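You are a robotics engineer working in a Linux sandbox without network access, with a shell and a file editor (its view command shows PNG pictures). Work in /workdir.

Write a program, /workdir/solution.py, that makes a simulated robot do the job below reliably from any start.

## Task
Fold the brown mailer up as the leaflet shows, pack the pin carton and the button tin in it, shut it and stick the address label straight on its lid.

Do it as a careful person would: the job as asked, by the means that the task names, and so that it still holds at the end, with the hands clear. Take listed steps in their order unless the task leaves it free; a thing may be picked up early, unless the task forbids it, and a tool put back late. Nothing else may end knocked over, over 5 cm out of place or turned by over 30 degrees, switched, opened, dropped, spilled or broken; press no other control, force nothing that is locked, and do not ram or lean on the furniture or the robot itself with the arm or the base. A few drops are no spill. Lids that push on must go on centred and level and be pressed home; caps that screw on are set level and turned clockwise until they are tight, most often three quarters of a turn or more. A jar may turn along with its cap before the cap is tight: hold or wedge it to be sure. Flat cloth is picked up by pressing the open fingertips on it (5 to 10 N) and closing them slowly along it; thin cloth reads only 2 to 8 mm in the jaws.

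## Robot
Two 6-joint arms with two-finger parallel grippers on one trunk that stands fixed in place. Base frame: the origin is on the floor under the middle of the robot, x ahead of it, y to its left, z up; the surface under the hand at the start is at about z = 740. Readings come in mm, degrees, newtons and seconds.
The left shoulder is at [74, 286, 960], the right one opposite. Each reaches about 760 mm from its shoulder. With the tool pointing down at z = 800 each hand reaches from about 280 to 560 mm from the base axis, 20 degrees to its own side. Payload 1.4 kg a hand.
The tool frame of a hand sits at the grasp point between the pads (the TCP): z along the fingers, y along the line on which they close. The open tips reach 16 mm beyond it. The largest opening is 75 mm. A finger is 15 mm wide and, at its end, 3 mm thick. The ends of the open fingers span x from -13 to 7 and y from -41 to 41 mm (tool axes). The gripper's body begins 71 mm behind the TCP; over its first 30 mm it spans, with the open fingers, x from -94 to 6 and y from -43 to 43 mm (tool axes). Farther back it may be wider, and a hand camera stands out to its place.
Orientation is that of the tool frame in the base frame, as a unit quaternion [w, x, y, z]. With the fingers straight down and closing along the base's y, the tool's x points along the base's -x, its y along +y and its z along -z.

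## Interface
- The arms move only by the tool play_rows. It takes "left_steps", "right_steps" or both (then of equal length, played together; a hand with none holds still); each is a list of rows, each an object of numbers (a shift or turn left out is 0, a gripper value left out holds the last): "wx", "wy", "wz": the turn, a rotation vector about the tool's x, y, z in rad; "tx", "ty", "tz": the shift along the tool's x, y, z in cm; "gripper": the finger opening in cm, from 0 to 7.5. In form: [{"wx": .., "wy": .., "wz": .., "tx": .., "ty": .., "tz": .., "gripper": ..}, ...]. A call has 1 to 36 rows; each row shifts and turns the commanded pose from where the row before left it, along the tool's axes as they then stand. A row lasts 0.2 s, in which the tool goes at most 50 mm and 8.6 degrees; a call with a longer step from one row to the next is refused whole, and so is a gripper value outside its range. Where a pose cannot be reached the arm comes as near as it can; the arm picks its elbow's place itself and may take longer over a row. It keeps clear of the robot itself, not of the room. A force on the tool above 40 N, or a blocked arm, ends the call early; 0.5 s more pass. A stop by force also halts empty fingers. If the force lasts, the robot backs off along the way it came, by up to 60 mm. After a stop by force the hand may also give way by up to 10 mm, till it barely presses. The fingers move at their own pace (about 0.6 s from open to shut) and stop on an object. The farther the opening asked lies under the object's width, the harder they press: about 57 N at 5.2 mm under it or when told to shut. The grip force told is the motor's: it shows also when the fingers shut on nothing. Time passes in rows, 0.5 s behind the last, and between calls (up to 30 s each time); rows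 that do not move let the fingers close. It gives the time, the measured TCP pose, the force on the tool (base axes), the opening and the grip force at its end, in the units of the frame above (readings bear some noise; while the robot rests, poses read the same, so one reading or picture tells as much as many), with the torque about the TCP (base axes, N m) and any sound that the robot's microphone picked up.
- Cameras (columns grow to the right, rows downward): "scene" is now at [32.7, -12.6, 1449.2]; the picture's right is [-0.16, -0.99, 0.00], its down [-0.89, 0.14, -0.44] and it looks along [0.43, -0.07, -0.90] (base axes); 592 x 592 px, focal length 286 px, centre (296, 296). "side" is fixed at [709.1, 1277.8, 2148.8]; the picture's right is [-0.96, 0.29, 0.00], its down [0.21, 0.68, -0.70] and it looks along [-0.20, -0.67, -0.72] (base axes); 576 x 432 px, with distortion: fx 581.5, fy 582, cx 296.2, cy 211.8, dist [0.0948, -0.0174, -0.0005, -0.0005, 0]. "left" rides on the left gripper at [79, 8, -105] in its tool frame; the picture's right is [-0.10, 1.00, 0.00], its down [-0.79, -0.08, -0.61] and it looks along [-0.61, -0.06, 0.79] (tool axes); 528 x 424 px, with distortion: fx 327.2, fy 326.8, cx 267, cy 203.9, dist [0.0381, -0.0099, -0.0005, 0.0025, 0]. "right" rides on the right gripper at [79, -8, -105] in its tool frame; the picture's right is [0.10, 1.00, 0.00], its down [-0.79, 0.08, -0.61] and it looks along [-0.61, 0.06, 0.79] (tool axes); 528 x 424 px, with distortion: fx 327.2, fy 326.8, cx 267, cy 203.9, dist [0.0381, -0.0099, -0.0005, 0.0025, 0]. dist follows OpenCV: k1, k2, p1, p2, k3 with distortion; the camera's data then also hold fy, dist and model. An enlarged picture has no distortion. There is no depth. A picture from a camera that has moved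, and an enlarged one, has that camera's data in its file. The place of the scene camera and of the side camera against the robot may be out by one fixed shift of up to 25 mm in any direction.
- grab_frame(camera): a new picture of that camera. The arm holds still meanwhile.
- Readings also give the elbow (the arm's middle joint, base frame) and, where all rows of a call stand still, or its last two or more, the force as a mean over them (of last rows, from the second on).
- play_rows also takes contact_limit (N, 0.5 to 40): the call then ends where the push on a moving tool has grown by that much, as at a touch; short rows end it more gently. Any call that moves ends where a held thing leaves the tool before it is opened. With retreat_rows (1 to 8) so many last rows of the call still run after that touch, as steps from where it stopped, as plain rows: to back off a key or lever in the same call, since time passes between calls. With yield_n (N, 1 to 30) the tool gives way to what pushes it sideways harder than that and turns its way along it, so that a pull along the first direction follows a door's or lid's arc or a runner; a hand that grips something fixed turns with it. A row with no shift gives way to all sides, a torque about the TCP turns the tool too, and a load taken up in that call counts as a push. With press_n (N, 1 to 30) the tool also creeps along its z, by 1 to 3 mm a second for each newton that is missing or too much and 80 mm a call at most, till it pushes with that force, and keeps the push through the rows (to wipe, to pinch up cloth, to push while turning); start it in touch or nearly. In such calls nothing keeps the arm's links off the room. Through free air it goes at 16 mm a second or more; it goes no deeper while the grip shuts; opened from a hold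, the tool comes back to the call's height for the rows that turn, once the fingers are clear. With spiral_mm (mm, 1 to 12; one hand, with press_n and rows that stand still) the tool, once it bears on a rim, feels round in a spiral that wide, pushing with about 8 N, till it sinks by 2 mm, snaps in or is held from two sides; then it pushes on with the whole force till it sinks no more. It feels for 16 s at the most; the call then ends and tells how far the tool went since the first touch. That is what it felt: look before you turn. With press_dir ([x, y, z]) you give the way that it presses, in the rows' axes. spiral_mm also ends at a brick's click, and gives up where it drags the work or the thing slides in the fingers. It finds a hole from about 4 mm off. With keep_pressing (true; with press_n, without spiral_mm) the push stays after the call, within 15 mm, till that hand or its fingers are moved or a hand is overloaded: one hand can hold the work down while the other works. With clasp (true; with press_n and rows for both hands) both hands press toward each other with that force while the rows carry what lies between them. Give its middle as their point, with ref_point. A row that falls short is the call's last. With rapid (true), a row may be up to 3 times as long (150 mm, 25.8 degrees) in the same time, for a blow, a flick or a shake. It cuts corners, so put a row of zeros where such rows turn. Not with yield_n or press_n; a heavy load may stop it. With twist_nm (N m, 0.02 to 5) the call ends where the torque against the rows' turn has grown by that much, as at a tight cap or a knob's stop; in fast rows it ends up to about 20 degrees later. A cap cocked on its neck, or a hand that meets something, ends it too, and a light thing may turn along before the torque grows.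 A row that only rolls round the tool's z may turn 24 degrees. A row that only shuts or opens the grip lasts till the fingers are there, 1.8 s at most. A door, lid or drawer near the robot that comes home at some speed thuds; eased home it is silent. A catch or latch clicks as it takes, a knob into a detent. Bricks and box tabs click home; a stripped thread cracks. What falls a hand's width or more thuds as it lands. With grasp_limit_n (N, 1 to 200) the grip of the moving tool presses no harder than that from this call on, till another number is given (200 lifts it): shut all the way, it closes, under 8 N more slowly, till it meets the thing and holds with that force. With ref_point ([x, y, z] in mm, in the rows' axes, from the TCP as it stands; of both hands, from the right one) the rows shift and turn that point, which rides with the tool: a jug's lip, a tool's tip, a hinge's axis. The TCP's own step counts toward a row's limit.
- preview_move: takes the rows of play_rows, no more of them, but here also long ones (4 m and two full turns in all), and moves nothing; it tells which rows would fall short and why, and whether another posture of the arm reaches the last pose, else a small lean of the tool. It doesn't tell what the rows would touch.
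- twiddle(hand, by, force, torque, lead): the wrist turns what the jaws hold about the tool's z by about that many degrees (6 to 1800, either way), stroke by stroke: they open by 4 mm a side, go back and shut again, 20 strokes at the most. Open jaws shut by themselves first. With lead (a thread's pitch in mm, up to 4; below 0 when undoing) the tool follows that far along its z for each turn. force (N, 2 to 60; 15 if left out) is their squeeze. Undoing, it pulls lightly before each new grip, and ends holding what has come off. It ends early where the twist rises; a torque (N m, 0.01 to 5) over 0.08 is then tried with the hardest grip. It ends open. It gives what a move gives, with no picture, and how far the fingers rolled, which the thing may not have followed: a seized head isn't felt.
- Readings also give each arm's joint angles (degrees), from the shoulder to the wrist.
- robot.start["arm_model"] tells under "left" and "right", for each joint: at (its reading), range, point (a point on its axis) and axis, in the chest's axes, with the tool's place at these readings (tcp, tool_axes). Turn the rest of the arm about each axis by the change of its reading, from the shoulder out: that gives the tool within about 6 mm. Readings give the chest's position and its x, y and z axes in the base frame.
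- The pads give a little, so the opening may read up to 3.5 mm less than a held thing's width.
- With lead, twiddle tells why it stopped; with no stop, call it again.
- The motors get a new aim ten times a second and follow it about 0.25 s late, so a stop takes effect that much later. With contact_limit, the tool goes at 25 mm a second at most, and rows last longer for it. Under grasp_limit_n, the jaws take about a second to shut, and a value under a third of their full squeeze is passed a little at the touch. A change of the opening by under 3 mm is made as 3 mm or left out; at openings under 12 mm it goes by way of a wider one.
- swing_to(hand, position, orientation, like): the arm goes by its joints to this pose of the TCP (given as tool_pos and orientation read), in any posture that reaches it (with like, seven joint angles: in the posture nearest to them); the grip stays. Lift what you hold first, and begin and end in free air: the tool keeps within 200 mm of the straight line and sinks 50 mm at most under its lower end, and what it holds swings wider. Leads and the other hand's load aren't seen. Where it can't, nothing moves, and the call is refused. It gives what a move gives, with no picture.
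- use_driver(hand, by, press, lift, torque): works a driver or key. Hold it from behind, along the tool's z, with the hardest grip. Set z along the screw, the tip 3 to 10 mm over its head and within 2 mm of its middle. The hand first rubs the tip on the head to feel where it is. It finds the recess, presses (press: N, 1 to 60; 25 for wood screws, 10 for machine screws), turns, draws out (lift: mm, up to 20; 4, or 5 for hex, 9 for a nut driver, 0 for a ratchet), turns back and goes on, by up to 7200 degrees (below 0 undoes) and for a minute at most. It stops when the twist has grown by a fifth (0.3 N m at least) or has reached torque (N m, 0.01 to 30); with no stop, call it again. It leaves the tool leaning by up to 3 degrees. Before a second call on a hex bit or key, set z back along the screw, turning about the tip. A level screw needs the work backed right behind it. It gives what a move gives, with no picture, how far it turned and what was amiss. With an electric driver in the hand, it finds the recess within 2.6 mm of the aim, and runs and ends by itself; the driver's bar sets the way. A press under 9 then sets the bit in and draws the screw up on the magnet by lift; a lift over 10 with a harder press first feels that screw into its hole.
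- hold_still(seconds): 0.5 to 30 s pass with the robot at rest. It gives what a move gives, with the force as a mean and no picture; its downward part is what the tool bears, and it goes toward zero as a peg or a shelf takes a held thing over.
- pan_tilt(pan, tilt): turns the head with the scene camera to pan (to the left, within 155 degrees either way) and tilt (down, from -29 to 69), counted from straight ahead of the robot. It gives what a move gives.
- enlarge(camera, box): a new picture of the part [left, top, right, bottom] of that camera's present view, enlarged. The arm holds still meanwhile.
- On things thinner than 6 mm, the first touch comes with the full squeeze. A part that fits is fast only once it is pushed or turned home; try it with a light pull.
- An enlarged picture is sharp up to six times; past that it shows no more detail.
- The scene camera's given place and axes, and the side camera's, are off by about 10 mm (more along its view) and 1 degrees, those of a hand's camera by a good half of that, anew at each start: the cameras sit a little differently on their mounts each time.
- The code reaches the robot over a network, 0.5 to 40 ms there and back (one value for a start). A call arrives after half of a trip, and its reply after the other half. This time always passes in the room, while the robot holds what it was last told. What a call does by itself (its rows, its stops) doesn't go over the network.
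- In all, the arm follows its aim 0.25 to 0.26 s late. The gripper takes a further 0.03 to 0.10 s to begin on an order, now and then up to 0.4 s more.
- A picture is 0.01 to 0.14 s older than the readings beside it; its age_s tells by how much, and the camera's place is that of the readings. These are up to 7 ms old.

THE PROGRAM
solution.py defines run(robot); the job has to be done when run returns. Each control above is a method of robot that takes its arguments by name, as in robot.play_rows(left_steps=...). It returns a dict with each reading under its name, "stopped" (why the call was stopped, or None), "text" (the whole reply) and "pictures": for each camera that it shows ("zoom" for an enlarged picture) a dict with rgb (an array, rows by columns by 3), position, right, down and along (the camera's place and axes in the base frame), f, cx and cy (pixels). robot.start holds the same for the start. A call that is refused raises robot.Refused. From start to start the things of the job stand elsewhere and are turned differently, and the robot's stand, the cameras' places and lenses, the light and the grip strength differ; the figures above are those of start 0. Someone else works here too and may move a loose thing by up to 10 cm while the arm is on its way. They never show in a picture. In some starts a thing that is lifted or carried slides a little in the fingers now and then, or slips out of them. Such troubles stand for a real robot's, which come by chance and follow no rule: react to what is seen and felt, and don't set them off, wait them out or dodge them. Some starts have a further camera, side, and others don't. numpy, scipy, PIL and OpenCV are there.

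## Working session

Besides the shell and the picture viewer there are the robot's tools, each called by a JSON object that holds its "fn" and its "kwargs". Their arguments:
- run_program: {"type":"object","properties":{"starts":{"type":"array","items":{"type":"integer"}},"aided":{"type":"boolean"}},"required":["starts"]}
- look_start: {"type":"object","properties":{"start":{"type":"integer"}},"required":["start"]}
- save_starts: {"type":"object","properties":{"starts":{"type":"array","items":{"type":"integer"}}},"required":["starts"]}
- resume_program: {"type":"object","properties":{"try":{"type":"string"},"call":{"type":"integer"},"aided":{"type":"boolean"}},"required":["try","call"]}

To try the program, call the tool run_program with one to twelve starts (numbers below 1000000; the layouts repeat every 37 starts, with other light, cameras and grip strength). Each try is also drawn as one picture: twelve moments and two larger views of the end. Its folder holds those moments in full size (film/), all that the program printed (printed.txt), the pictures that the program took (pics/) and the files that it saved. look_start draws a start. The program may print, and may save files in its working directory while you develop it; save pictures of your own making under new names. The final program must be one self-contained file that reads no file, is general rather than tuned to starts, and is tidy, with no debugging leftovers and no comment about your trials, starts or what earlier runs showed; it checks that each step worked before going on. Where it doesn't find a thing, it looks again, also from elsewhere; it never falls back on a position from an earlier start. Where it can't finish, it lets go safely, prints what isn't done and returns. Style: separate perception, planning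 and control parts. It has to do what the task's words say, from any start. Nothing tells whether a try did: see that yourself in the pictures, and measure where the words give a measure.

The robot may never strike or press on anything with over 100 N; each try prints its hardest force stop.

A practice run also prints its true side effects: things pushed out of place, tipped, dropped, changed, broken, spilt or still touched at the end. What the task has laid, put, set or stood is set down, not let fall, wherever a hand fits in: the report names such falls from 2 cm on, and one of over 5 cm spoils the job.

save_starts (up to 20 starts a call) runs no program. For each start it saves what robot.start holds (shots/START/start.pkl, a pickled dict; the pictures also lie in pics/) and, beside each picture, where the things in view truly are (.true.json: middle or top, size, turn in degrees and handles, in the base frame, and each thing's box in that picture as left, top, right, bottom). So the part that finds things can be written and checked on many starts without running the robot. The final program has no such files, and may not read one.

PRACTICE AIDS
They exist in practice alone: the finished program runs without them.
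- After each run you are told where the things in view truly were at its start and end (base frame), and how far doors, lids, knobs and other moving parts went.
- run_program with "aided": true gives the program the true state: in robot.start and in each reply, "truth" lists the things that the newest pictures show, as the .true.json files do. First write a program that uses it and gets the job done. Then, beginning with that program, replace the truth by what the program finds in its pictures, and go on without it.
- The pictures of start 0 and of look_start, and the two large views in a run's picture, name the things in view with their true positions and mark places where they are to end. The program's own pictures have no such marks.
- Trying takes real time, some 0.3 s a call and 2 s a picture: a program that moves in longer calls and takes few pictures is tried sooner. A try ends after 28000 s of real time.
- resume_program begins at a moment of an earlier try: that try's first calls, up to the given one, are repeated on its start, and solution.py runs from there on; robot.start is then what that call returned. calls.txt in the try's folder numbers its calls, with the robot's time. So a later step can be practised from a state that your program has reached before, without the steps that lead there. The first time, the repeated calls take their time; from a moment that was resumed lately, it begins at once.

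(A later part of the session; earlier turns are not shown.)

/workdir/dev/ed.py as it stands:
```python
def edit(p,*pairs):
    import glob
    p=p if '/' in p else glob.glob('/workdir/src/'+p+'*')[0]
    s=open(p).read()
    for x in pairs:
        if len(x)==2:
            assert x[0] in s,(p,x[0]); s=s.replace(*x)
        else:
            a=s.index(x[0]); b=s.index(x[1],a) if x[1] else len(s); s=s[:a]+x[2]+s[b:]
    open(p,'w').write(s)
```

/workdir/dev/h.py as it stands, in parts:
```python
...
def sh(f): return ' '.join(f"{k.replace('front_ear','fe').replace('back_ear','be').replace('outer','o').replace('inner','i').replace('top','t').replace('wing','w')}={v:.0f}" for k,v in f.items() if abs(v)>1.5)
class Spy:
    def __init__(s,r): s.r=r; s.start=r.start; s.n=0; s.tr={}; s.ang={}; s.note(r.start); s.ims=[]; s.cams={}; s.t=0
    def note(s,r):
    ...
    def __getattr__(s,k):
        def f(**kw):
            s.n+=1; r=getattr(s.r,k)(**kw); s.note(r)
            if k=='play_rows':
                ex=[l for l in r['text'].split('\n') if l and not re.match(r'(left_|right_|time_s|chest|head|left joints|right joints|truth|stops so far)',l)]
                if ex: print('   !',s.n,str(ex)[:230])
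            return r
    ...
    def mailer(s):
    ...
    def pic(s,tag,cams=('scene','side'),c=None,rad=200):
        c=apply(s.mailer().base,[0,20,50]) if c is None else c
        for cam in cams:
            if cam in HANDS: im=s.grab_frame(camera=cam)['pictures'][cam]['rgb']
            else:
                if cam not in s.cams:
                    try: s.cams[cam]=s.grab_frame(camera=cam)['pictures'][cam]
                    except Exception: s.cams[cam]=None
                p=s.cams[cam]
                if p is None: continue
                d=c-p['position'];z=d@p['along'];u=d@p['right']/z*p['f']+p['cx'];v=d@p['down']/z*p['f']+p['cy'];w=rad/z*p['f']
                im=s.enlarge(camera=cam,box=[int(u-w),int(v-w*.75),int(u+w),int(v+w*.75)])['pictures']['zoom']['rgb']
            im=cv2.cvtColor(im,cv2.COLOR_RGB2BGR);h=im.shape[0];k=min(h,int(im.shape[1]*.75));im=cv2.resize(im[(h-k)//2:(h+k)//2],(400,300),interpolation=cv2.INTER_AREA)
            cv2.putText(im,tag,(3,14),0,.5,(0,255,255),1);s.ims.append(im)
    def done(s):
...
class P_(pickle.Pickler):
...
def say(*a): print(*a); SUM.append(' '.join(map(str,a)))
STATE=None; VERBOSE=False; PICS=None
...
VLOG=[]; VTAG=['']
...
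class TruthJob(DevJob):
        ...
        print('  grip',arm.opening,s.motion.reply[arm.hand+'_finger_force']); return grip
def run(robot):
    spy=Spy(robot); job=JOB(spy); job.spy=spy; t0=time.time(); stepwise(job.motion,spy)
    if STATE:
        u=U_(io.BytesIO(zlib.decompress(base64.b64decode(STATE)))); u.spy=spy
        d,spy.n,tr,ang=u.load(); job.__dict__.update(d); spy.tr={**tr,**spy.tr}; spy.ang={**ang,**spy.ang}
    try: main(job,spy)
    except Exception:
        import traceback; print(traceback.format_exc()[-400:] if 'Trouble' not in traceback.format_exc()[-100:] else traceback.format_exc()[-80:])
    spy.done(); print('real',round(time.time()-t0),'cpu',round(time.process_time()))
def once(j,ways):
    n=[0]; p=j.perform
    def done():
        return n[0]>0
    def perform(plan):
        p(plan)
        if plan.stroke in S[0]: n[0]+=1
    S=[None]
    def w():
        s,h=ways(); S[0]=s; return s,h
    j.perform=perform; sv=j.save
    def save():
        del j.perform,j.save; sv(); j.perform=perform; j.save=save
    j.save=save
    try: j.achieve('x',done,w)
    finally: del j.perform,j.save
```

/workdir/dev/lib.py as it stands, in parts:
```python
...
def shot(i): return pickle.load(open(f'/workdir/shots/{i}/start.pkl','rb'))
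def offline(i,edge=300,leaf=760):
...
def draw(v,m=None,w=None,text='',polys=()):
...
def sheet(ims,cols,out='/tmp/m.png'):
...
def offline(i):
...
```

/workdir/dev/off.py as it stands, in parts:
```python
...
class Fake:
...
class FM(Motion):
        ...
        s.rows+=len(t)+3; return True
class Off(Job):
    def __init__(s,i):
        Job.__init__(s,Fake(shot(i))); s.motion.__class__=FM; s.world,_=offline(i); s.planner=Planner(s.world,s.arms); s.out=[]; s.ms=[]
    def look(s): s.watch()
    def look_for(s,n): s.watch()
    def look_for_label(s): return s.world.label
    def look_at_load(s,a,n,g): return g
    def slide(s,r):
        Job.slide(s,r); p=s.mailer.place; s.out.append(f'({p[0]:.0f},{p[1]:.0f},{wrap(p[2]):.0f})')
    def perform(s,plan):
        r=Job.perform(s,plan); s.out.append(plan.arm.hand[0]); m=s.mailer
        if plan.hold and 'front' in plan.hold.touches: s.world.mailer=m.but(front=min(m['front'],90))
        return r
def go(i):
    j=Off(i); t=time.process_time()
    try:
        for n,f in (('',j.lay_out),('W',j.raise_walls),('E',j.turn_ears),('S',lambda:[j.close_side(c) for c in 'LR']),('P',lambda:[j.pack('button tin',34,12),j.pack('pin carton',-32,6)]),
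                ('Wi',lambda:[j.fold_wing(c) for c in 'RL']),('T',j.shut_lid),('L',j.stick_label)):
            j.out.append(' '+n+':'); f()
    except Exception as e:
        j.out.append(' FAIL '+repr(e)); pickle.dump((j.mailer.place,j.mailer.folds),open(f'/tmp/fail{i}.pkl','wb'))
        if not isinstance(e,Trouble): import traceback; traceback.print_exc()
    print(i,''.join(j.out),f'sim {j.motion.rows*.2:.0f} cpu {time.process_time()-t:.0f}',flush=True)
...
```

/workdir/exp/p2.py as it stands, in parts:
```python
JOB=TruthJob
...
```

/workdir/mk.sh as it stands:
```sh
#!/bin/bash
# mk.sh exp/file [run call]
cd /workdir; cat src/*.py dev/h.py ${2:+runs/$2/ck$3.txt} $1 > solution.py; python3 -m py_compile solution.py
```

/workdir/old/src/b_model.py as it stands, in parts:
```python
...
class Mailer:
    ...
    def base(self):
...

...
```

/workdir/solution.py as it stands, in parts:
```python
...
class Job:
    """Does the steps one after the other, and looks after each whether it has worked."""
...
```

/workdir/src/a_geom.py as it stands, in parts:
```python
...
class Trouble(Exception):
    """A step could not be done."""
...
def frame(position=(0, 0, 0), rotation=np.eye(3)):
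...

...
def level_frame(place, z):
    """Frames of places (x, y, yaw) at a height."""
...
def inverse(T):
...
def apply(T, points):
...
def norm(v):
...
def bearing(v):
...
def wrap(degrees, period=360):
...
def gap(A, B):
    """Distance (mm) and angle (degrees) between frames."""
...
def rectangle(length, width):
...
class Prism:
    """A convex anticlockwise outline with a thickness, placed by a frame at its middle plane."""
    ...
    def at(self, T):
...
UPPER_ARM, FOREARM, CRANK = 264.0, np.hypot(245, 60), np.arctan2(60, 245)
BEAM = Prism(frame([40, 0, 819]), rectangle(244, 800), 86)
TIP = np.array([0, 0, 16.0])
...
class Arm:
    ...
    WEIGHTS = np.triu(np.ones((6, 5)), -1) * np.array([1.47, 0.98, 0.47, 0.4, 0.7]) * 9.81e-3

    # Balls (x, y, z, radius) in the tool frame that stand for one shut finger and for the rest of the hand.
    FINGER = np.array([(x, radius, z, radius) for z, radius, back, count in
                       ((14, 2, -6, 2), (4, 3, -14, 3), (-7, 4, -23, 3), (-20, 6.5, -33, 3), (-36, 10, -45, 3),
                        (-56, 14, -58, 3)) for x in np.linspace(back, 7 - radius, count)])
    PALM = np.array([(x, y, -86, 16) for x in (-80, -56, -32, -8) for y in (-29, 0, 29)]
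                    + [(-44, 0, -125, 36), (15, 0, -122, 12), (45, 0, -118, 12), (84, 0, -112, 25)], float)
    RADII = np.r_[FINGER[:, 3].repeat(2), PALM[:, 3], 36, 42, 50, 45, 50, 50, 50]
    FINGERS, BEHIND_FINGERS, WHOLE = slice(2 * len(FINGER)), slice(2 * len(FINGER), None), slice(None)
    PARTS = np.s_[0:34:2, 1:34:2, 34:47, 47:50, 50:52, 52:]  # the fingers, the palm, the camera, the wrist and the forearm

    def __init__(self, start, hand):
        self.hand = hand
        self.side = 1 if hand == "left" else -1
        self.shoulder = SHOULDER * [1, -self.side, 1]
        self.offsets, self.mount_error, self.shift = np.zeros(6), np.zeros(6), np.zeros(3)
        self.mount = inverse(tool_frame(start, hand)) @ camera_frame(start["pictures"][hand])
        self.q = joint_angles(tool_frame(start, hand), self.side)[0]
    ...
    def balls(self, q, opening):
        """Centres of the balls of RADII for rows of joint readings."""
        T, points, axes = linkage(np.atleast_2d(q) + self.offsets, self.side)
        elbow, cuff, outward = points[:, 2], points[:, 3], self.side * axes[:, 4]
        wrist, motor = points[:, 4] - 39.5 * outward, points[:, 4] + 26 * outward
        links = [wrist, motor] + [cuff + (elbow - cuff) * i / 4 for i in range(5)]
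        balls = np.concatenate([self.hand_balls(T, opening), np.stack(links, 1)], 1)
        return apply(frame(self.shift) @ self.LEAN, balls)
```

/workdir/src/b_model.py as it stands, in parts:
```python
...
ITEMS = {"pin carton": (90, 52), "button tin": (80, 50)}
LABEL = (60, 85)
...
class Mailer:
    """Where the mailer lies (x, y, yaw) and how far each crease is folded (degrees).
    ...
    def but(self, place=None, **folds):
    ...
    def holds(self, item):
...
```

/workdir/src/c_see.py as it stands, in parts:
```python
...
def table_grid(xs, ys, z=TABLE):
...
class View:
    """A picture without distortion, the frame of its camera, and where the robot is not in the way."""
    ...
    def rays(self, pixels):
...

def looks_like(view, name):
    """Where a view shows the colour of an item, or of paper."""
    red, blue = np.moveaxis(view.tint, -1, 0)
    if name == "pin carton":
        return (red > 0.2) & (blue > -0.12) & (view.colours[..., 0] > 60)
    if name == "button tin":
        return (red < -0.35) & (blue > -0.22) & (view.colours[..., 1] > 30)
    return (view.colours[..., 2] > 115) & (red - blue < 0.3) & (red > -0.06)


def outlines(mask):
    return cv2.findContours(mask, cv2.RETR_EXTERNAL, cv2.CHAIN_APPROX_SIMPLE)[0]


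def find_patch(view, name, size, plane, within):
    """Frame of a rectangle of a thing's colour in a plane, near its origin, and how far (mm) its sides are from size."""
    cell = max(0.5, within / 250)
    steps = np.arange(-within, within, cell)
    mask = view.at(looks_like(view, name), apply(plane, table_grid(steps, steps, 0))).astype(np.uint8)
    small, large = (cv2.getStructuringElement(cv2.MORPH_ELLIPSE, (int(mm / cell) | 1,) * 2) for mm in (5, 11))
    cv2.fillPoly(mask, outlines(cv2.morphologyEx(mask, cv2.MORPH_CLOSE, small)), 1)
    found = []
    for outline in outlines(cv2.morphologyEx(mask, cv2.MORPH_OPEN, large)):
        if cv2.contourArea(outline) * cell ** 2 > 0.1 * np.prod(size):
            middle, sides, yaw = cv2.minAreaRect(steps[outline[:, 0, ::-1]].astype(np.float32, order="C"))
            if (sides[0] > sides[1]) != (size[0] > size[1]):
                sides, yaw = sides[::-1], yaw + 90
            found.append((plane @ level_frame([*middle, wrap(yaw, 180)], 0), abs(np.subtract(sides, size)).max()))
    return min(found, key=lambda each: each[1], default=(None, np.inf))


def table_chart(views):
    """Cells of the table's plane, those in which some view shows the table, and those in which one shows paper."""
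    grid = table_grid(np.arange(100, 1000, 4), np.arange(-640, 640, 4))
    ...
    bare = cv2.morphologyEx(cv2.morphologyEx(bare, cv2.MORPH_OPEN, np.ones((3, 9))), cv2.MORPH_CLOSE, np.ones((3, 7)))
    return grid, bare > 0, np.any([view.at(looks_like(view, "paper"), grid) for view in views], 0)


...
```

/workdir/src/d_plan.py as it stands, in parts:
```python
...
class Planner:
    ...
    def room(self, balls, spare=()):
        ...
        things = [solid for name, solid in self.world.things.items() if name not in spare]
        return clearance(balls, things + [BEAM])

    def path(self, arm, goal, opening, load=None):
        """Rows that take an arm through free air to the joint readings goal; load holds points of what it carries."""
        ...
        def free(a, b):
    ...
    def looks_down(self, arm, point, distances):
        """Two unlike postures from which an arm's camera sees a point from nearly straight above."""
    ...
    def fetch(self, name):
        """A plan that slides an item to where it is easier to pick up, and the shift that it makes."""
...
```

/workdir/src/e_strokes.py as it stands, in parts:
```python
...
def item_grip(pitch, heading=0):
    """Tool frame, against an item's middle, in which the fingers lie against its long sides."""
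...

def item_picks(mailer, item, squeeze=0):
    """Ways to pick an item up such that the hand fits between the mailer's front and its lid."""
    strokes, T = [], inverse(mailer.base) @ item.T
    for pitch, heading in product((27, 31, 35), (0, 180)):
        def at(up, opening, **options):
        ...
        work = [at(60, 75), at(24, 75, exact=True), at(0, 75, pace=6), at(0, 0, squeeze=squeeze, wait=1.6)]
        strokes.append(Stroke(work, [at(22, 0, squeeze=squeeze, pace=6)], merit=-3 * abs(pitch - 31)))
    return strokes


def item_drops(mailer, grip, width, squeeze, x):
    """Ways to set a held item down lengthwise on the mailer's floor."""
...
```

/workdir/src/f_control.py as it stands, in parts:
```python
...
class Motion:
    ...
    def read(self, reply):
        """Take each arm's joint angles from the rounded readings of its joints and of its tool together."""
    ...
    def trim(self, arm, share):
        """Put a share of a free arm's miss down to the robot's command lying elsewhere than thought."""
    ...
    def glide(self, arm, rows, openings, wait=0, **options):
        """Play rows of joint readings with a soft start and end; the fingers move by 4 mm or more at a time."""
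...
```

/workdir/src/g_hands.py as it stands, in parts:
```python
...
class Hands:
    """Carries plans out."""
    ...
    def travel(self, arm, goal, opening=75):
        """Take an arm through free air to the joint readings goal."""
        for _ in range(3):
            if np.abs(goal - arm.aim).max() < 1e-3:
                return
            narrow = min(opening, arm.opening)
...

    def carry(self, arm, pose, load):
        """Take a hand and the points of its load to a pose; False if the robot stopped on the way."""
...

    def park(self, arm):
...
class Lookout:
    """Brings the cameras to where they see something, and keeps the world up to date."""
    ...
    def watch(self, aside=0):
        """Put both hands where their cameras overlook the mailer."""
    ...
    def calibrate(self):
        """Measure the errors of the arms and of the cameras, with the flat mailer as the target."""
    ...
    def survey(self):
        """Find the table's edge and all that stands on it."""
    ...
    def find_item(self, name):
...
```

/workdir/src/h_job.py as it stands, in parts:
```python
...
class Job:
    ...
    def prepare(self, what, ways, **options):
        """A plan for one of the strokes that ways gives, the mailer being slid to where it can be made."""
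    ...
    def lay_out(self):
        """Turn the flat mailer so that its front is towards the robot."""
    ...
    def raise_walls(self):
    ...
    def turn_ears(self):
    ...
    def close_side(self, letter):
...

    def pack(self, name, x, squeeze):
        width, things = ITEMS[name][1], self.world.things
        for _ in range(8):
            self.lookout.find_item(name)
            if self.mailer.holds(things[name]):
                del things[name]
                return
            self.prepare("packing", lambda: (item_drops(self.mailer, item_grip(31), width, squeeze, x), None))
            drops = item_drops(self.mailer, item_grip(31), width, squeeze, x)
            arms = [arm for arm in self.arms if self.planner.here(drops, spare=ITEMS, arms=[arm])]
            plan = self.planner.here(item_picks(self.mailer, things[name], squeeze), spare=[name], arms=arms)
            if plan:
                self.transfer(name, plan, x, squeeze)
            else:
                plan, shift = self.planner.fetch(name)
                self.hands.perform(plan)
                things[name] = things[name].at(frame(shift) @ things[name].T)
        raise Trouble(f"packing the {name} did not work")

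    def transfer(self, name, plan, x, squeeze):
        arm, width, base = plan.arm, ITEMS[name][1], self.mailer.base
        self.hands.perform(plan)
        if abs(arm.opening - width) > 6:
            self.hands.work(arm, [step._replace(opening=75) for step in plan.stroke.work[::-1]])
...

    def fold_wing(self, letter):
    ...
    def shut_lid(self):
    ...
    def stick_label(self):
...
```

```bash
cd /workdir && export OMP_NUM_THREADS=1 && cat > /tmp/e.py <<'E'
exec(open('/workdir/dev/ed.py').read())
edit('h',('    def pack','    def transfer','''    def pack(self, name, x, squeeze):
        def drops(pitch=31):
            return item_drops(self.mailer, item_grip(pitch), ITEMS[name][1], squeeze, x)

        things, here = self.world.things, self.planner.here
        for _ in range(8):
            self.lookout.find_item(name)
            if self.mailer.holds(things[name]):
                del things[name]
                return
            self.prepare("packing", lambda: (drops(), None), spare=ITEMS)
            plans = (here(item_picks(self.mailer, things[name], pitch, squeeze), spare=[name], arms=[arm])
                     for pitch, arm in product((31, 27, 35), self.arms) if here(drops(pitch), spare=ITEMS, arms=[arm]))
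            plan = next(filter(None, plans), None)
            if plan:
                self.transfer(name, plan, x, squeeze)
            else:
                plan, shift = self.planner.fetch(name)
                self.hands.perform(plan)
                things[name] = things[name].at(frame(shift) @ things[name].T)
        raise Trouble(f"packing the {name} did not work")

'''))
edit('e',('def item_picks(mailer, item, squeeze=0)','def item_picks(mailer, item, pitch, squeeze)'),('for pitch, heading in product((27, 31, 35), (0, 180)):','for heading in (0, 180):'),(', merit=-3 * abs(pitch - 31)))','))'))
edit('/workdir/dev/h.py',('CAL={1','NM={',''),('VLOG=[]','def run(robot)','''VLOG=[]; LOOKS=[]; SPY=[]
_vi=View.__init__
def _vinit(s,picture,T,balls=(),balance=None):
    s.k=SPY[0].zooms-1
    VLOG.append(dict(k=s.k,n=SPY[0].n,p={k:v for k,v in picture.items() if k!='rgb'},T=T,balls=balls,balance=balance)); _vi(s,picture,T,balls,balance)
View.__init__=_vinit
def dump(): pickle.dump(dict(views=VLOG,looks=LOOKS),open('log.pkl','wb'))
def save(s):
    spy=SPY[0]; b=io.BytesIO(); r=s.motion.reply; s.motion.reply={k:v for k,v in r.items() if k!='pictures'}
    P_(b).dump((s.__dict__,spy.n,spy.tr,spy.ang)); open(f'ck{spy.n}.txt','w').write('STATE='+repr(base64.b64encode(zlib.compress(b.getvalue())))+'\\n')
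_pf=Hands.perform
def perform(s,plan,*a,**k):
    T=plan.stroke.poses[0]; print(f"  do {plan.arm.hand[0]} z={T[:3,2].round(1)} at={T[:3,3].round()} n={len(plan.stroke.steps)}",'hold '+str(plan.hold.poses[2][:3,3].round()) if plan.hold else '')
    return _pf(s,plan,*a,**k)
Hands.perform=perform
TRUST=False
def hook(j):
    spy=SPY[0]; look=Lookout.look; cal=Lookout.calibrate; fi=Lookout.find_item; fl=Lookout.find_label
    def true(n):
        t=spy.tr[n]; return j.D@level_frame([*t['centre'][:2],t['yaw']],t['centre'][2])
    def tm():
        T=true('brown mailer'); return spy.mailer().but([*T[:2,3],bearing(T[:3,0])])
    j_=dict(last=None)
    def calibrate_(s):
        cal(s)
        if spy.tr: j.D=j.mailer.base@inverse(spy.mailer().base); print('cal',j.mailer.place,spy.mailer().place,round(spy.t))
        save(j)
    def look_(s,*a,**k):
        n0=len(VLOG); pred=j.mailer
        if not TRUST: globals()['track']=lambda views,m,*a,**k:m
        look(s,*a,**k); est=j.mailer; t=tm() if spy.tr else est; last=getattr(j,'last',pred)
        LOOKS.append(dict(views=list(range(n0,len(VLOG))),n=spy.n,things={k:(v.T,v.outline,v.thickness) for k,v in j.world.things.items()},tilt=spy.tr['brown mailer']['tilt'] if spy.tr else 0,**{k:(m.place,m.folds) for k,m in dict(pred=pred,est=est,true=t,last=last).items()}))
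        if not TRUST: j.world.mailer=t
        j.last=j.mailer
        err=sh({k:est[k]-t[k] for k in t.folds if abs(est[k]-t[k])>3})+(' P'+str(est.place-t.place) if norm((est.place-t.place)[:2])>2.5 or abs(wrap(est.place[2]-t.place[2]))>1 else '')
        say(f"#{spy.n} t={spy.t:.0f}",t.place.round() if gap(t.base,last.base)[0]>3 else '',sh({k:v+1e-3*0 for k,v in t.folds.items() if abs(v-last[k])>2.5}),'TILT' if LOOKS[-1]['tilt']>3 else '','ERR '+err if TRUST and err else ''); save(j); dump()
        if LOOKS[-1]['tilt']>8: raise KeyError('tilted')
    def cmp(n,T):
        if n in spy.tr: d=inverse(true(n))@T; print('   ',n,'err',d[:2,3],round(wrap(bearing(d[:3,0]),180),1),'at',true(n)[:3,3].round())
    def fi_(s,n,*a,**k): fi(s,n,*a,**k); cmp(n,j.world.things[n].T)
    def fl_(s): fl(s); cmp('address label',j.world.label)
    Lookout.look,Lookout.calibrate,Lookout.find_item,Lookout.find_label=look_,calibrate_,fi_,fl_
    globals().update(true=true,tm=tm)
'''),('spy=Spy(robot); job=JOB(spy); job.spy=spy;','spy=Spy(robot); SPY.append(spy); job=Job(spy); hook(job);'),
('s.n+=1; r=','s.n+=1; s.zooms+=k=="enlarge"; r='),('s.n=0; s.tr={}','s.n=0; s.zooms=0; s.tr={}'),("    spy.done(); print('real'","    dump(); spy.done(); print('real'"),('def once(j',None,''),
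("c=apply(s.mailer().base,[0,20,50]) if c","c=apply(JOBS[0].mailer.base,[0,20,50]) if c"),('hook(job);','hook(job); JOBS.append(job);'),('SPY=[]','SPY=[]; JOBS=[]'))
edit('/workdir/dev/off.py',('class Off','def go','''Lookout.look=lambda s,*a,**k:s.watch()
def _fi(s,n): s.hands.go(s.arms[0],s.planner.looks_down(s.arms[0],s.world.things[n].T[:3,3],(240,290))[0])
def _fl(s): s.hands.go(s.arms[1],s.planner.looks_down(s.arms[1],s.world.label[:3,3],(240,290))[0])
Lookout.find_item,Lookout.find_label=_fi,_fl
OUT=[]; _pf=Hands.perform
def perform(s,plan,*a,**k):
    r=_pf(s,plan); OUT.append(plan.arm.hand[0]); m=s.world.mailer
    if plan.hold and 'front' in plan.hold.touches: s.world.mailer=m.but(front=min(m['front'],90))
    return r
Hands.perform=perform
class Off(Job):
    def __init__(s,i):
        Job.__init__(s,Fake(shot(i))); s.motion.__class__=FM; s.world.__dict__.update(offline(i)[0].__dict__); OUT.clear(); s.out=OUT
        for a in s.arms: s.hands.park(a)
    def slide(s,r):
        Job.slide(s,r); p=s.mailer.place; s.out.append(f'({p[0]:.0f},{p[1]:.0f},{wrap(p[2]):.0f})')
'''),("pickle.dump((j.mailer.place,j.mailer.folds),","pickle.dump((j.mailer.place,j.mailer.folds,[a.aim for a in j.arms]),"))
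E
python3 /tmp/e.py; cat > exp/s1.py <<'E'
def main(j,spy):
    if not STATE: j.lookout.calibrate()
    if j.world.label is None: j.lookout.survey(); print('edge',j.world.edge,'leaf',j.world.things['leaflet'].T[:3,3]); j.lookout.look()
    if max(j.mailer['front'],j.mailer['back'])<5: j.lay_out()
    j.raise_walls(); j.turn_ears()
    j.close_side('L'); j.close_side('R')
    if 'button tin' in j.world.things: j.pack('button tin',34,12)
    if 'pin carton' in j.world.things: j.pack('pin carton',-32,6)
    j.lookout.look()
    j.fold_wing('R'); j.fold_wing('L')
    j.shut_lid()
    j.stick_label(); spy.pic('l'); print(apply(inverse(tm().base),true('address label')[:3,3]),spy.tr['address label']['yaw']-spy.mailer().place[2])
    j.lookout.look()
E
./mk.sh exp/s1.py; python3 dev/off.py 3 33
```

```text
33  : FAIL Trouble('no free way for the right arm') sim 56 cpu 2
3  :(390,-40,-110) W:rrr(450,-40,-90)r E:rrll S:llrr P:ll Wi:rrll T:llrr L:rl sim 1181 cpu 20
```

```bash
cd /workdir && sed -n 1,4p exp/s1.py > exp/s0.py && ./mk.sh exp/s0.py
```

```text
(no output)
```

{"fn": "run_program", "kwargs": {"starts": [4,18], "aided": true}}

```text
start 4: the program ran to its end; ended at 166 s after 92 calls; force stops 0; side effects: none; picture: runs/101_start4/film.png
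truly, at the start (base frame, mm): brown mailer middle [403.0, -144.0, 741.0], turned 21.0 degrees; pin carton middle [405.0, 366.0, 748.0], turned 141.0 degrees; brown mailer inside top [401.0, -141.0, 743.0], turned 21.0 degrees; button tin middle [256.0, 284.0, 748.0], turned 147.0 degrees; address label middle [305.0, -378.0, 815.0], turned -91.0 degrees; brown mailer left front ear middle [325.0, -261.0, 741.0], turned to -0.0 degrees (shut 90.0, open 0.0); brown mailer left outer wall middle [288.0, -188.0, 741.0], turned to -0.0 degrees (shut 90.0, open 0.0); brown mailer tuck flap middle [317.0, 82.0, 741.0], turned to -0.0 degrees (shut 90.0, open 0.0); brown mailer left wall top middle [258.0, -199.0, 741.0], turned to 0.0 degrees (shut 90.0, open 0.0); brown mailer front wall middle [432.0, -222.0, 741.0], turned to 0.0 degrees (shut 90.0, open 0.0); brown mailer left inner wall middle [228.0, -210.0, 741.0], turned to 0.0 degrees (shut 90.0, open 0.0); label feeder middle [346.0, -378.0, 777.0], turned -91.0 degrees; brown mailer left back ear middle [268.0, -108.0, 741.0], turned to 0.0 degrees (shut 90.0, open 0.0); brown mailer lid middle [345.0, 10.0, 741.0], turned to -0.0 degrees (shut 90.0, open 0.0); brown mailer back wall middle [373.0, -66.0, 741.0], turned to -0.0 degrees (shut 90.0, open 0.0); brown mailer right lid wing middle [441.0, 47.0, 741.0], turned to 0.0 degrees (shut 90.0, open 0.0)
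truly, at the end (base frame, mm): brown mailer middle [403.0, -144.0, 741.0], turned 21.0 degrees; pin carton middle [405.0, 366.0, 748.0], turned 141.0 degrees; brown mailer inside top [401.0, -141.0, 743.0], turned 21.0 degrees; button tin middle [256.0, 284.0, 748.0], turned 147.0 degrees; address label middle [305.0, -378.0, 815.0], turned -91.0 degrees; label feeder middle [346.0, -378.0, 777.0], turned -91.0 degrees; brown mailer front wall middle [432.0, -222.0, 741.0], turned to 0.0 degrees (shut 90.0, open 0.0); brown mailer right front ear middle [538.0, -180.0, 741.0], turned to -0.0 degrees (shut 90.0, open 0.0); brown mailer left front ear middle [325.0, -261.0, 741.0], turned to -0.0 degrees (shut 90.0, open 0.0); brown mailer right outer wall middle [517.0, -101.0, 741.0], turned to -0.0 degrees (shut 90.0, open 0.0); brown mailer left outer wall middle [288.0, -188.0, 741.0], turned to -0.0 degrees (shut 90.0, open 0.0); brown mailer right wall top middle [548.0, -89.0, 741.0], turned to 0.0 degrees (shut 90.0, open 0.0); brown mailer left wall top middle [258.0, -199.0, 741.0], turned to 0.0 degrees (shut 90.0, open 0.0); brown mailer right inner wall middle [577.0, -78.0, 741.0], turned to 0.0 degrees (shut 90.0, open 0.0); brown mailer left inner wall middle [228.0, -210.0, 741.0], turned to 0.0 degrees (shut 90.0, open 0.0); brown mailer back wall middle [373.0, -66.0, 741.0], turned to -0.0 degrees (shut 90.0, open 0.0)
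truly, parts that move: brown mailer left front ear turns from 90 (shut) to 0 (open) degrees: -0 at the start, -0 to -0 on the way, -0 at the end; brown mailer left outer wall turns from 90 (shut) to 0 (open) degrees: -0 at the start, -0 to -0 on the way, -0 at the end; brown mailer tuck flap turns from 90 (shut) to 0 (open) degrees: -0 at the start, -0 to -0 on the way, -0 at the end; brown mailer left wall top turns from 90 (shut) to 0 (open) degrees: 0 at the start, 0 to 0 on the way, 0 at the end; brown mailer front wall turns from 90 (shut) to 0 (open) degrees: 0 at the start, 0 to 0 on the way, 0 at the end; brown mailer left inner wall turns from 90 (shut) to 0 (open) degrees: 0 at the start, 0 to 0 on the way, 0 at the end; brown mailer left back ear turns from 90 (shut) to 0 (open) degrees: 0 at the start, 0 to 0 on the way, 0 at the end; brown mailer lid turns from 90 (shut) to 0 (open) degrees: -0 at the start, -0 to -0 on the way, -0 at the end
cal [ 395.1 -144.4   20.8] [ 403. -144.   21.] 115
    address label err [ 1.9 -0.1] 1.2 at [ 297. -378.  815.]
{name} is not to be seen")
<run_path>.Trouble: the pin carton is not to be seen

real 119 cpu 13

start 18: the program ran to its end; ended at 38 s after 28 calls; force stops 0; side effects: none; picture: runs/101_start18/film.png
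truly, at the start (base frame, mm): brown mailer middle [303.0, 5.0, 741.0], turned 34.0 degrees; pin carton middle [417.0, 452.0, 748.0], turned 88.0 degrees; brown mailer inside top [301.0, 9.0, 743.0], turned 34.0 degrees; button tin middle [336.0, 335.0, 748.0], turned 142.0 degrees; address label middle [376.0, -358.0, 815.0], turned -126.0 degrees; brown mailer front wall middle [349.0, -63.0, 741.0], turned to 0.0 degrees (shut 90.0, open 0.0); brown mailer right lid wing middle [298.0, 200.0, 741.0], turned to 0.0 degrees (shut 90.0, open 0.0); brown mailer left front ear middle [254.0, -126.0, 741.0], turned to -0.0 degrees (shut 90.0, open 0.0); brown mailer right back ear middle [353.0, 136.0, 741.0], turned to 0.0 degrees (shut 90.0, open 0.0); brown mailer left outer wall middle [201.0, -63.0, 741.0], turned to -0.0 degrees (shut 90.0, open 0.0); brown mailer lid middle [212.0, 142.0, 741.0], turned to -0.0 degrees (shut 90.0, open 0.0); brown mailer right front ear middle [443.0, 1.0, 741.0], turned to -0.0 degrees (shut 90.0, open 0.0); brown mailer left wall top middle [175.0, -81.0, 741.0], turned to -0.0 degrees (shut 90.0, open 0.0); brown mailer tuck flap middle [169.0, 207.0, 741.0], turned to -0.0 degrees (shut 90.0, open 0.0); brown mailer back wall middle [257.0, 75.0, 741.0], turned to -0.0 degrees (shut 90.0, open 0.0); brown mailer right outer wall middle [405.0, 73.0, 741.0], turned to -0.0 degrees (shut 90.0, open 0.0)
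truly, at the end (base frame, mm): brown mailer middle [303.0, 5.0, 741.0], turned 34.0 degrees; pin carton middle [417.0, 452.0, 748.0], turned 88.0 degrees; brown mailer inside top [301.0, 9.0, 743.0], turned 34.0 degrees; button tin middle [336.0, 335.0, 748.0], turned 142.0 degrees; address label middle [376.0, -358.0, 815.0], turned -126.0 degrees; brown mailer left lid wing middle [126.0, 85.0, 741.0], turned to 0.0 degrees (shut 90.0, open 0.0); brown mailer left back ear middle [164.0, 10.0, 741.0], turned to 0.0 degrees (shut 90.0, open 0.0); brown mailer lid middle [212.0, 142.0, 741.0], turned to -0.0 degrees (shut 90.0, open 0.0); brown mailer back wall middle [257.0, 75.0, 741.0], turned to -0.0 degrees (shut 90.0, open 0.0); brown mailer tuck flap middle [169.0, 207.0, 741.0], turned to -0.0 degrees (shut 90.0, open 0.0); brown mailer left outer wall middle [201.0, -63.0, 741.0], turned to -0.0 degrees (shut 90.0, open 0.0); brown mailer left wall top middle [175.0, -81.0, 741.0], turned to -0.0 degrees (shut 90.0, open 0.0); label feeder middle [409.0, -381.0, 777.0], turned -126.0 degrees; brown mailer right lid wing middle [298.0, 200.0, 741.0], turned to 0.0 degrees (shut 90.0, open 0.0); brown mailer left inner wall middle [148.0, -98.0, 741.0], turned to -0.0 degrees (shut 90.0, open 0.0); brown mailer right back ear middle [353.0, 136.0, 741.0], turned to 0.0 degrees (shut 90.0, open 0.0)
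truly, parts that move: brown mailer front wall turns from 90 (shut) to 0 (open) degrees: 0 at the start, 0 to 0 on the way, 0 at the end; brown mailer right lid wing turns from 90 (shut) to 0 (open) degrees: 0 at the start, 0 to 0 on the way, 0 at the end; brown mailer left front ear turns from 90 (shut) to 0 (open) degrees: -0 at the start, -0 to -0 on the way, -0 at the end; brown mailer right back ear turns from 90 (shut) to 0 (open) degrees: 0 at the start, 0 to 0 on the way, 0 at the end; brown mailer left outer wall turns from 90 (shut) to 0 (open) degrees: -0 at the start, -0 to -0 on the way, -0 at the end; brown mailer lid turns from 90 (shut) to 0 (open) degrees: -0 at the start, -0 to -0 on the way, -0 at the end; brown mailer right front ear turns from 90 (shut) to 0 (open) degrees: -0 at the start, -0 to -0 on the way, -0 at the end; brown mailer left wall top turns from 90 (shut) to 0 (open) degrees: -0 at the start, -0 to -0 on the way, -0 at the end
: row 1 (row 1: the arm would meet the robot's body; short by 3.0 mm and 0.0 degrees)", 'the left forearm leant on something, up to 21 N']
   ! 13 ['the left forearm leant on something, up to 21 N']
   ! 14 ["left hand out of reach, approached as far as the arm can: row 1 (row 1: the arm would meet the robot's body; short by 3.0 mm and 0.0 degrees)", 'the left forearm leant on something, up to 21 N']
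   ! 15 ["left hand out of reach, approached as far as the arm can: row 2 (row 2: the arm would meet the robot's body; short by 9.0 mm and 2.0 degrees)", 'the left forearm leant on something, up to 21 N']
   ! 16 ['the left forearm leant on something, up to 21 N']
   ! 17 ["left hand out of reach, approached as far as the arm can: row 1 (row 1: the arm would meet the robot's body; short by 3.0 mm and 0.0 degrees)", 'the left forearm leant on something, up to 21 N']
   ! 18 ['the left forearm leant on something, up to 21 N']
   ! 19 ["left hand out of reach, approached as far as the arm can: row 1 (row 1: the arm would meet the robot's body; short by 3.0 mm and 0.0 degrees)", 'the left forearm leant on something, up to 21 N']
   ! 20 ['the left forearm leant on something, up to 21 N']
   ! 21 ["left hand out of reach, approached as far as the arm can: row 1 (row 1: the arm would meet the robot's body; short by 3.0 mm and 0.0 degrees)", 'the left forearm leant on something, up to 21 N']
   ! 22 ["left hand out of reach, approached as far as the arm can: row 2 (row 2: the arm would meet the robot's body; short by 10.0 mm and 2.0 degrees)", 'the left forearm leant on something, up to 21 N']
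   ! 23 ['the left forearm leant on something, up to 21 N']
   ! 24 ["left hand out of reach, approached as far as the arm can: row 1 (row 1: the arm would meet the robot's body; short by 3.0 mm and 0.0 degrees)", 'the left forearm leant on something, up to 21 N']
   ! 25 ['the left forearm leant on something, up to 21 N']
   ! 26 ["left hand out of reach, approached as far as the arm can: row 1 (row 1: the arm would meet the robot's body; short by 3.0 mm and 0.0 degrees)", 'the left forearm leant on something, up to 21 N']
   ! 27 ['the left forearm leant on something, up to 21 N']
   ! 28 ["left hand out of reach, approached as far as the arm can: row 2 (row 2: the arm would meet the robot's body; short by 5.0 mm and 0.0 degrees)", 'the left forearm leant on something, up to 21 N']
e(f"the {arm.hand} arm is blocked")
<run_path>.Trouble: the left arm is blocked

real 25 cpu 3
```

```bash
cd /workdir && head -8 runs/101_start18/printed.txt | cut -c1-300; head -12 runs/101_start18/calls.txt; cat >> dev/lib.py <<'E'
class Log:
    def __init__(s,run):
        s.dir=glob.glob(f'/workdir/runs/{run}*')[0]; s.__dict__.update(pickle.load(open(s.dir+'/log.pkl','rb'))); s.files=sorted(glob.glob(s.dir+'/pics/*zoom.png'),key=lambda f:int(f.split('/')[-1].split('_')[0]))
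    def view(s,i):
        e=s.views[i]; v=View({**e['p'],'rgb':cv2.imread(s.files[e['k']])[...,::-1]},e['T'],e['balls'],e['balance']); v.tag=str(i); return v
    def m(s,k,w='true'): p,f=s.looks[k][w]; return Mailer(p,**f)
E
cat > /tmp/a.py <<'E'
exec(open('/workdir/dev/lib.py').read())
L=Log('101_start4'); n=len(L.views); print(n,len(L.files))
V=[L.view(i) for i in range(n-13,n-5)]
for v in V: print(find_patch(v,'pin carton',(90,52),frame([420,0,748.5]),680)[1], v.at(v.tint,np.array([[397,366,757.]])).round(2).tolist(),v.at(v.colours,np.array([[397,366,757.]])))
sheet([draw(v,w=400) for v in V],4)
E
python3 /tmp/a.py
```

```text
   ! 8 ["left hand out of reach, approached as far as the arm can: row 6 (row 6: the arm would meet the robot's body; short by 18.0 mm and 5.0 degrees)", 'the left forearm leant on something, up to 24 N']
   ! 9 ['the left forearm leant on something, up to 21 N']
   ! 10 ["left hand out of reach, approached as far as the arm can: row 1 (row 1: the arm would meet the robot's body; short by 3.0 mm and 0.0 degrees)", 'the left forearm leant on something, up to 21 N']
   ! 11 ['the left forearm leant on something, up to 21 N']
   ! 12 ["left hand out of reach, approached as far as the arm can: row 1 (row 1: the arm would meet the robot's body; short by 3.0 mm and 0.0 degrees)", 'the left forearm leant on something, up to 21 N']
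   ! 13 ['the left forearm leant on something, up to 21 N']
   ! 14 ["left hand out of reach, approached as far as the arm can: row 1 (row 1: the arm would meet the robot's body; short by 3.0 mm and 0.0 degrees)", 'the left forearm leant on something, up to 21 N']
   ! 15 ["left hand out of reach, approached as far as the arm can: row 2 (row 2: the arm would meet the robot's body; short by 9.0 mm and 2.0 degrees)", 'the left forearm leant on something, up to 21 N']
1 3.6 s play_rows
2 7.1 s play_rows
3 7.2 s enlarge
4 7.9 s enlarge
5 12.4 s play_rows
6 17.1 s play_rows
7 17.1 s enlarge
8 19.1 s play_rows
9 20.2 s play_rows
10 20.9 s play_rows
11 22.0 s play_rows
12 22.8 s play_rows
48 48
inf [[0.05000000074505806, -0.009999999776482582]] [[268.5 256.  253.2]]
51.91998291015625 [[0.019999999552965164, -0.019999999552965164]] [[214.9 210.8 206.3]]
inf [[-0.0, -0.0]] [[0. 0. 0.]]
inf [[-0.029999999329447746, 0.009999999776482582]] [[209.4 215.  217.2]]
34.432613372802734 [[0.019999999552965164, -0.019999999552965164]] [[214.9 210.3 205.7]]
inf [[0.05999999865889549, -0.029999999329447746]] [[275.2 257.6 250.1]]
inf [[-0.0, -0.0]] [[0. 0. 0.]]
inf [[0.0, -0.0]] [[0. 0. 0.]]
```

View /tmp/m.png

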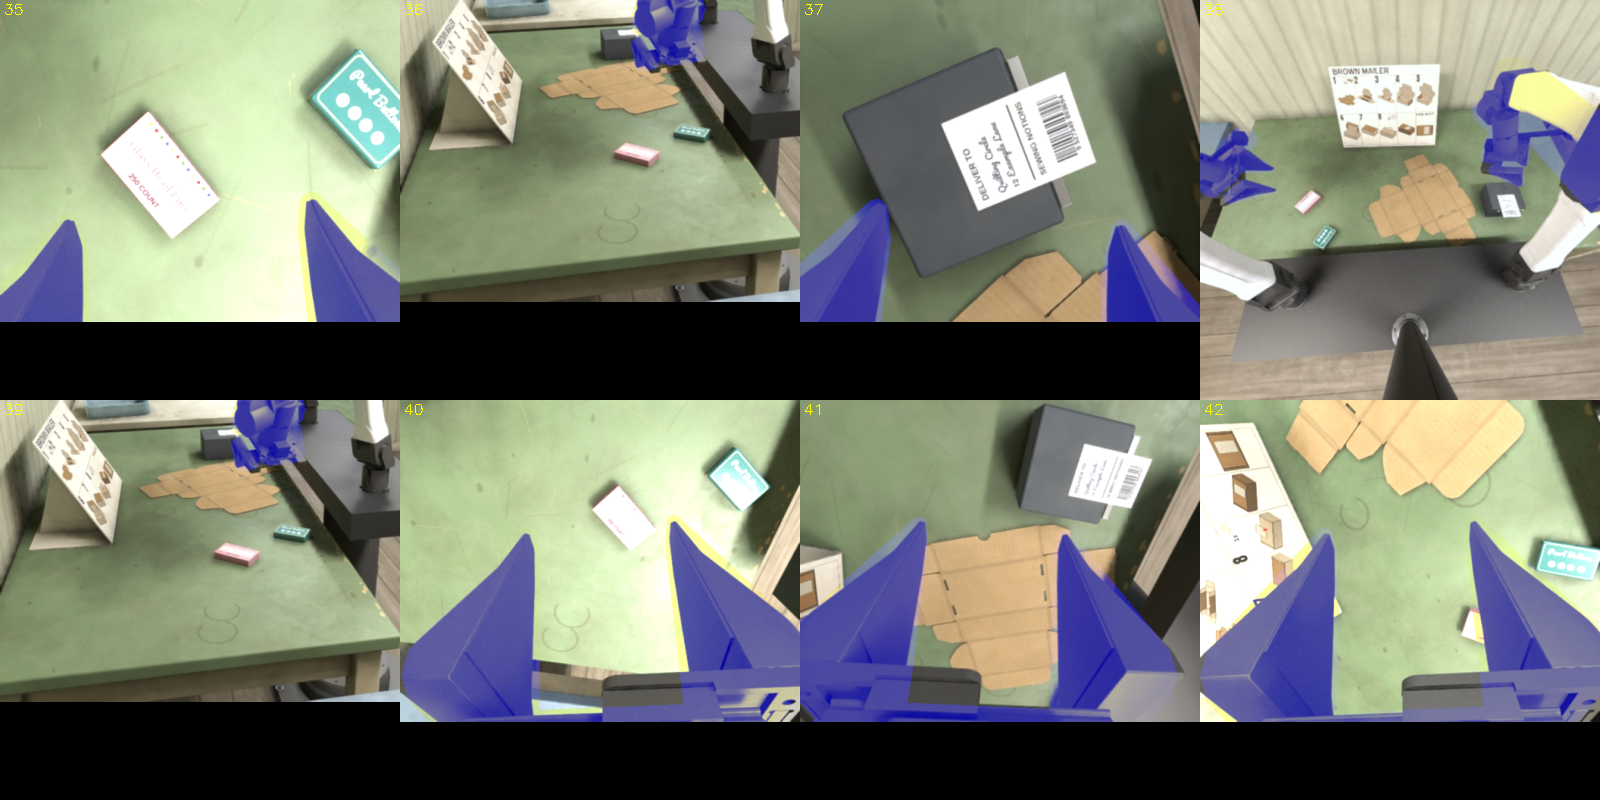

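View /workdir/runs/101_start18/film.png

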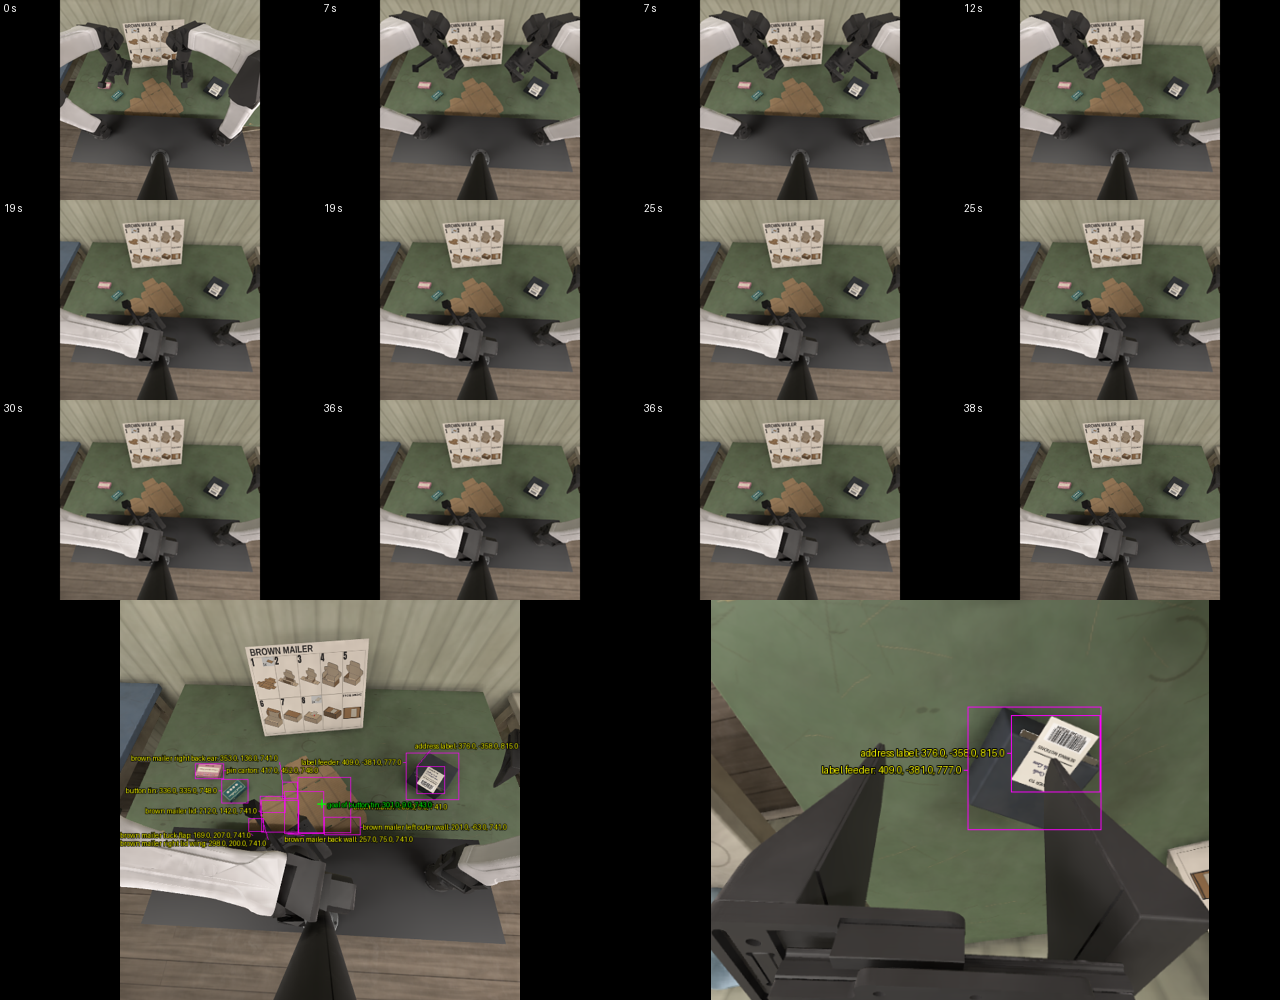

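```bash
cd /workdir && export OMP_NUM_THREADS=1 && cat > /tmp/e.py <<'E'
exec(open('/workdir/dev/ed.py').read())
edit('a',('BEAM = Prism(frame([40, 0, 819]), rectangle(244, 800), 86)','BODY = [Prism(frame([40, 0, 819]), rectangle(244, 800), 86), Prism(frame([-10, 0, 1200]), rectangle(70, 70), 700)]'),
('36, 42, 50, 45, 50, 50, 50]','36, 42, 50, 45, 50, 50, 50, 50, 50, 45]'),('50:52, 52:]  # the fingers, the palm, the camera, the wrist and the forearm','50:52, 52:57, 56:]  # fingers, palm, camera, wrist, forearm, upper arm'),
('''        elbow, cuff, outward = points[:, 2], points[:, 3], self.side * axes[:, 4]''','''        shoulder, elbow, cuff, outward = points[:, 1], points[:, 2], points[:, 3], self.side * axes[:, 4]'''),
('''for i in range(5)]
        balls =''','''for i in range(5)]
        links += [elbow + (shoulder - elbow) * i / 3.5 for i in (1, 2, 3)]
        balls ='''))
edit('d',('things + [BEAM]','things + BODY'))
edit('c',('def looks_like','def outlines','''def looks_like(view, name):
    """Where a view shows the colour of an item, or of paper: a mask for usual light, and some for other light."""
    red, blue = np.moveaxis(view.tint, -1, 0)
    if name == "pin carton":
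        return [(red > least) & (blue > -0.12) & (view.colours[..., 0] > light) for least, light in ((0.2, 40), (0.09, 90), (-0.01, 170))]
    if name == "button tin":
        return [(red < most) & (blue > least) & (view.colours[..., 1] > 25) for most, least in ((-0.35, -0.22), (-0.15, -0.1))]
    return [(view.colours[..., 2] > light) & (red - blue < 0.3) & (red > -0.06) for light in (115, 75, 170)]


'''),('''    mask = view.at(looks_like(view, name), apply''','''    return min(found''','''    masks = view.at(np.stack(looks_like(view, name), -1), apply(plane, table_grid(steps, steps, 0)))
    small, large = (cv2.getStructuringElement(cv2.MORPH_ELLIPSE, (int(mm / cell) | 1,) * 2) for mm in (5, 11))
    found = []
    for mask in np.moveaxis(masks, -1, 0).astype(np.uint8, order="C"):
        cv2.fillPoly(mask, outlines(cv2.morphologyEx(mask, cv2.MORPH_CLOSE, small)), 1)
        for outline in outlines(cv2.morphologyEx(mask, cv2.MORPH_OPEN, large)):
            middle, sides, yaw = cv2.minAreaRect(steps[outline[:, 0, ::-1]].astype(np.float32, order="C"))
            if (sides[0] > sides[1]) != (size[0] > size[1]):
                sides, yaw = sides[::-1], yaw + 90
            if cv2.contourArea(outline) * cell ** 2 > 0.6 * np.prod(sides):
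                found.append((plane @ level_frame([*middle, wrap(yaw, 180)], 0), abs(np.subtract(sides, size)).max()))
'''),('looks_like(view, "paper"), grid)','looks_like(view, "paper")[0], grid)'))
edit('g',('''        for _ in range(3):
            if np.abs(goal''','    def carry','''        for _ in range(2):
            if np.abs(goal - arm.aim).max() < 1e-3:
                return
            narrow = min(opening, arm.opening)
            rows = np.vstack([arm.aim, self.planner.path(arm, goal, narrow)])
            if self.motion.glide(arm, np.vstack([rows[1:], goal]), [narrow] * (len(rows) - 1) + [opening]):
                return self.motion.trim(arm, 0.7)
            self.motion.glide(arm, rows[norm(rows - arm.q).argmin()::-1][:4], narrow)
        raise Trouble(f"the {arm.hand} arm is blocked")

'''))
E
python3 /tmp/e.py; cat > /tmp/a.py <<'E'
exec(open('/workdir/dev/lib.py').read())
L=Log('101_start4'); n=len(L.views)
v=L.view(38); k=v.free.shape[1]/400
for px in ([210,330],[192,330],[228,330],[210,313]):
    r=v.rays(np.array(px)*k); print(v.T[:3,3]+r*(862-v.T[2,3])/r[2])
for i in range(28,n):
    v=L.view(i); o=[]
    for nm,sz,z in (('pin carton',(90,52),748.5),('button tin',(80,50),748.5),('label',LABEL,815)):
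        T,e=find_patch(v,nm,sz,frame([420,0,z]),680); o.append((T[:2,3].round(),round(e,1)) if e<25 else '-')
    print(i,*o)
E
python3 /tmp/a.py
```

```text
Traceback (most recent call last):
  File "/tmp/a.py", line 3, in <module>
    v=L.view(38); k=v.free.shape[1]/400
  File "<string>", line 113, in view
  File "/workdir/src/c_see.py", line 30, in __init__
    self.cover(balls[part], 1.15 * Arm.RADII[part] + 1.5)
    ~~~~~~~~~~^^^^^^^^^^^^^^^^^^^^^^^^^^^^^^^^^^^^^^^^^^^
  File "/workdir/src/c_see.py", line 39, in cover
    pixels = self.project(centres[ahead, None] + radii[ahead, None, None] * rim).reshape(-1, 2)
                          ~~~~~~~^^^^^^^^^^^^^
IndexError: boolean index did not match indexed array along axis 0; size of axis is 1 but size of corresponding boolean axis is 4
```

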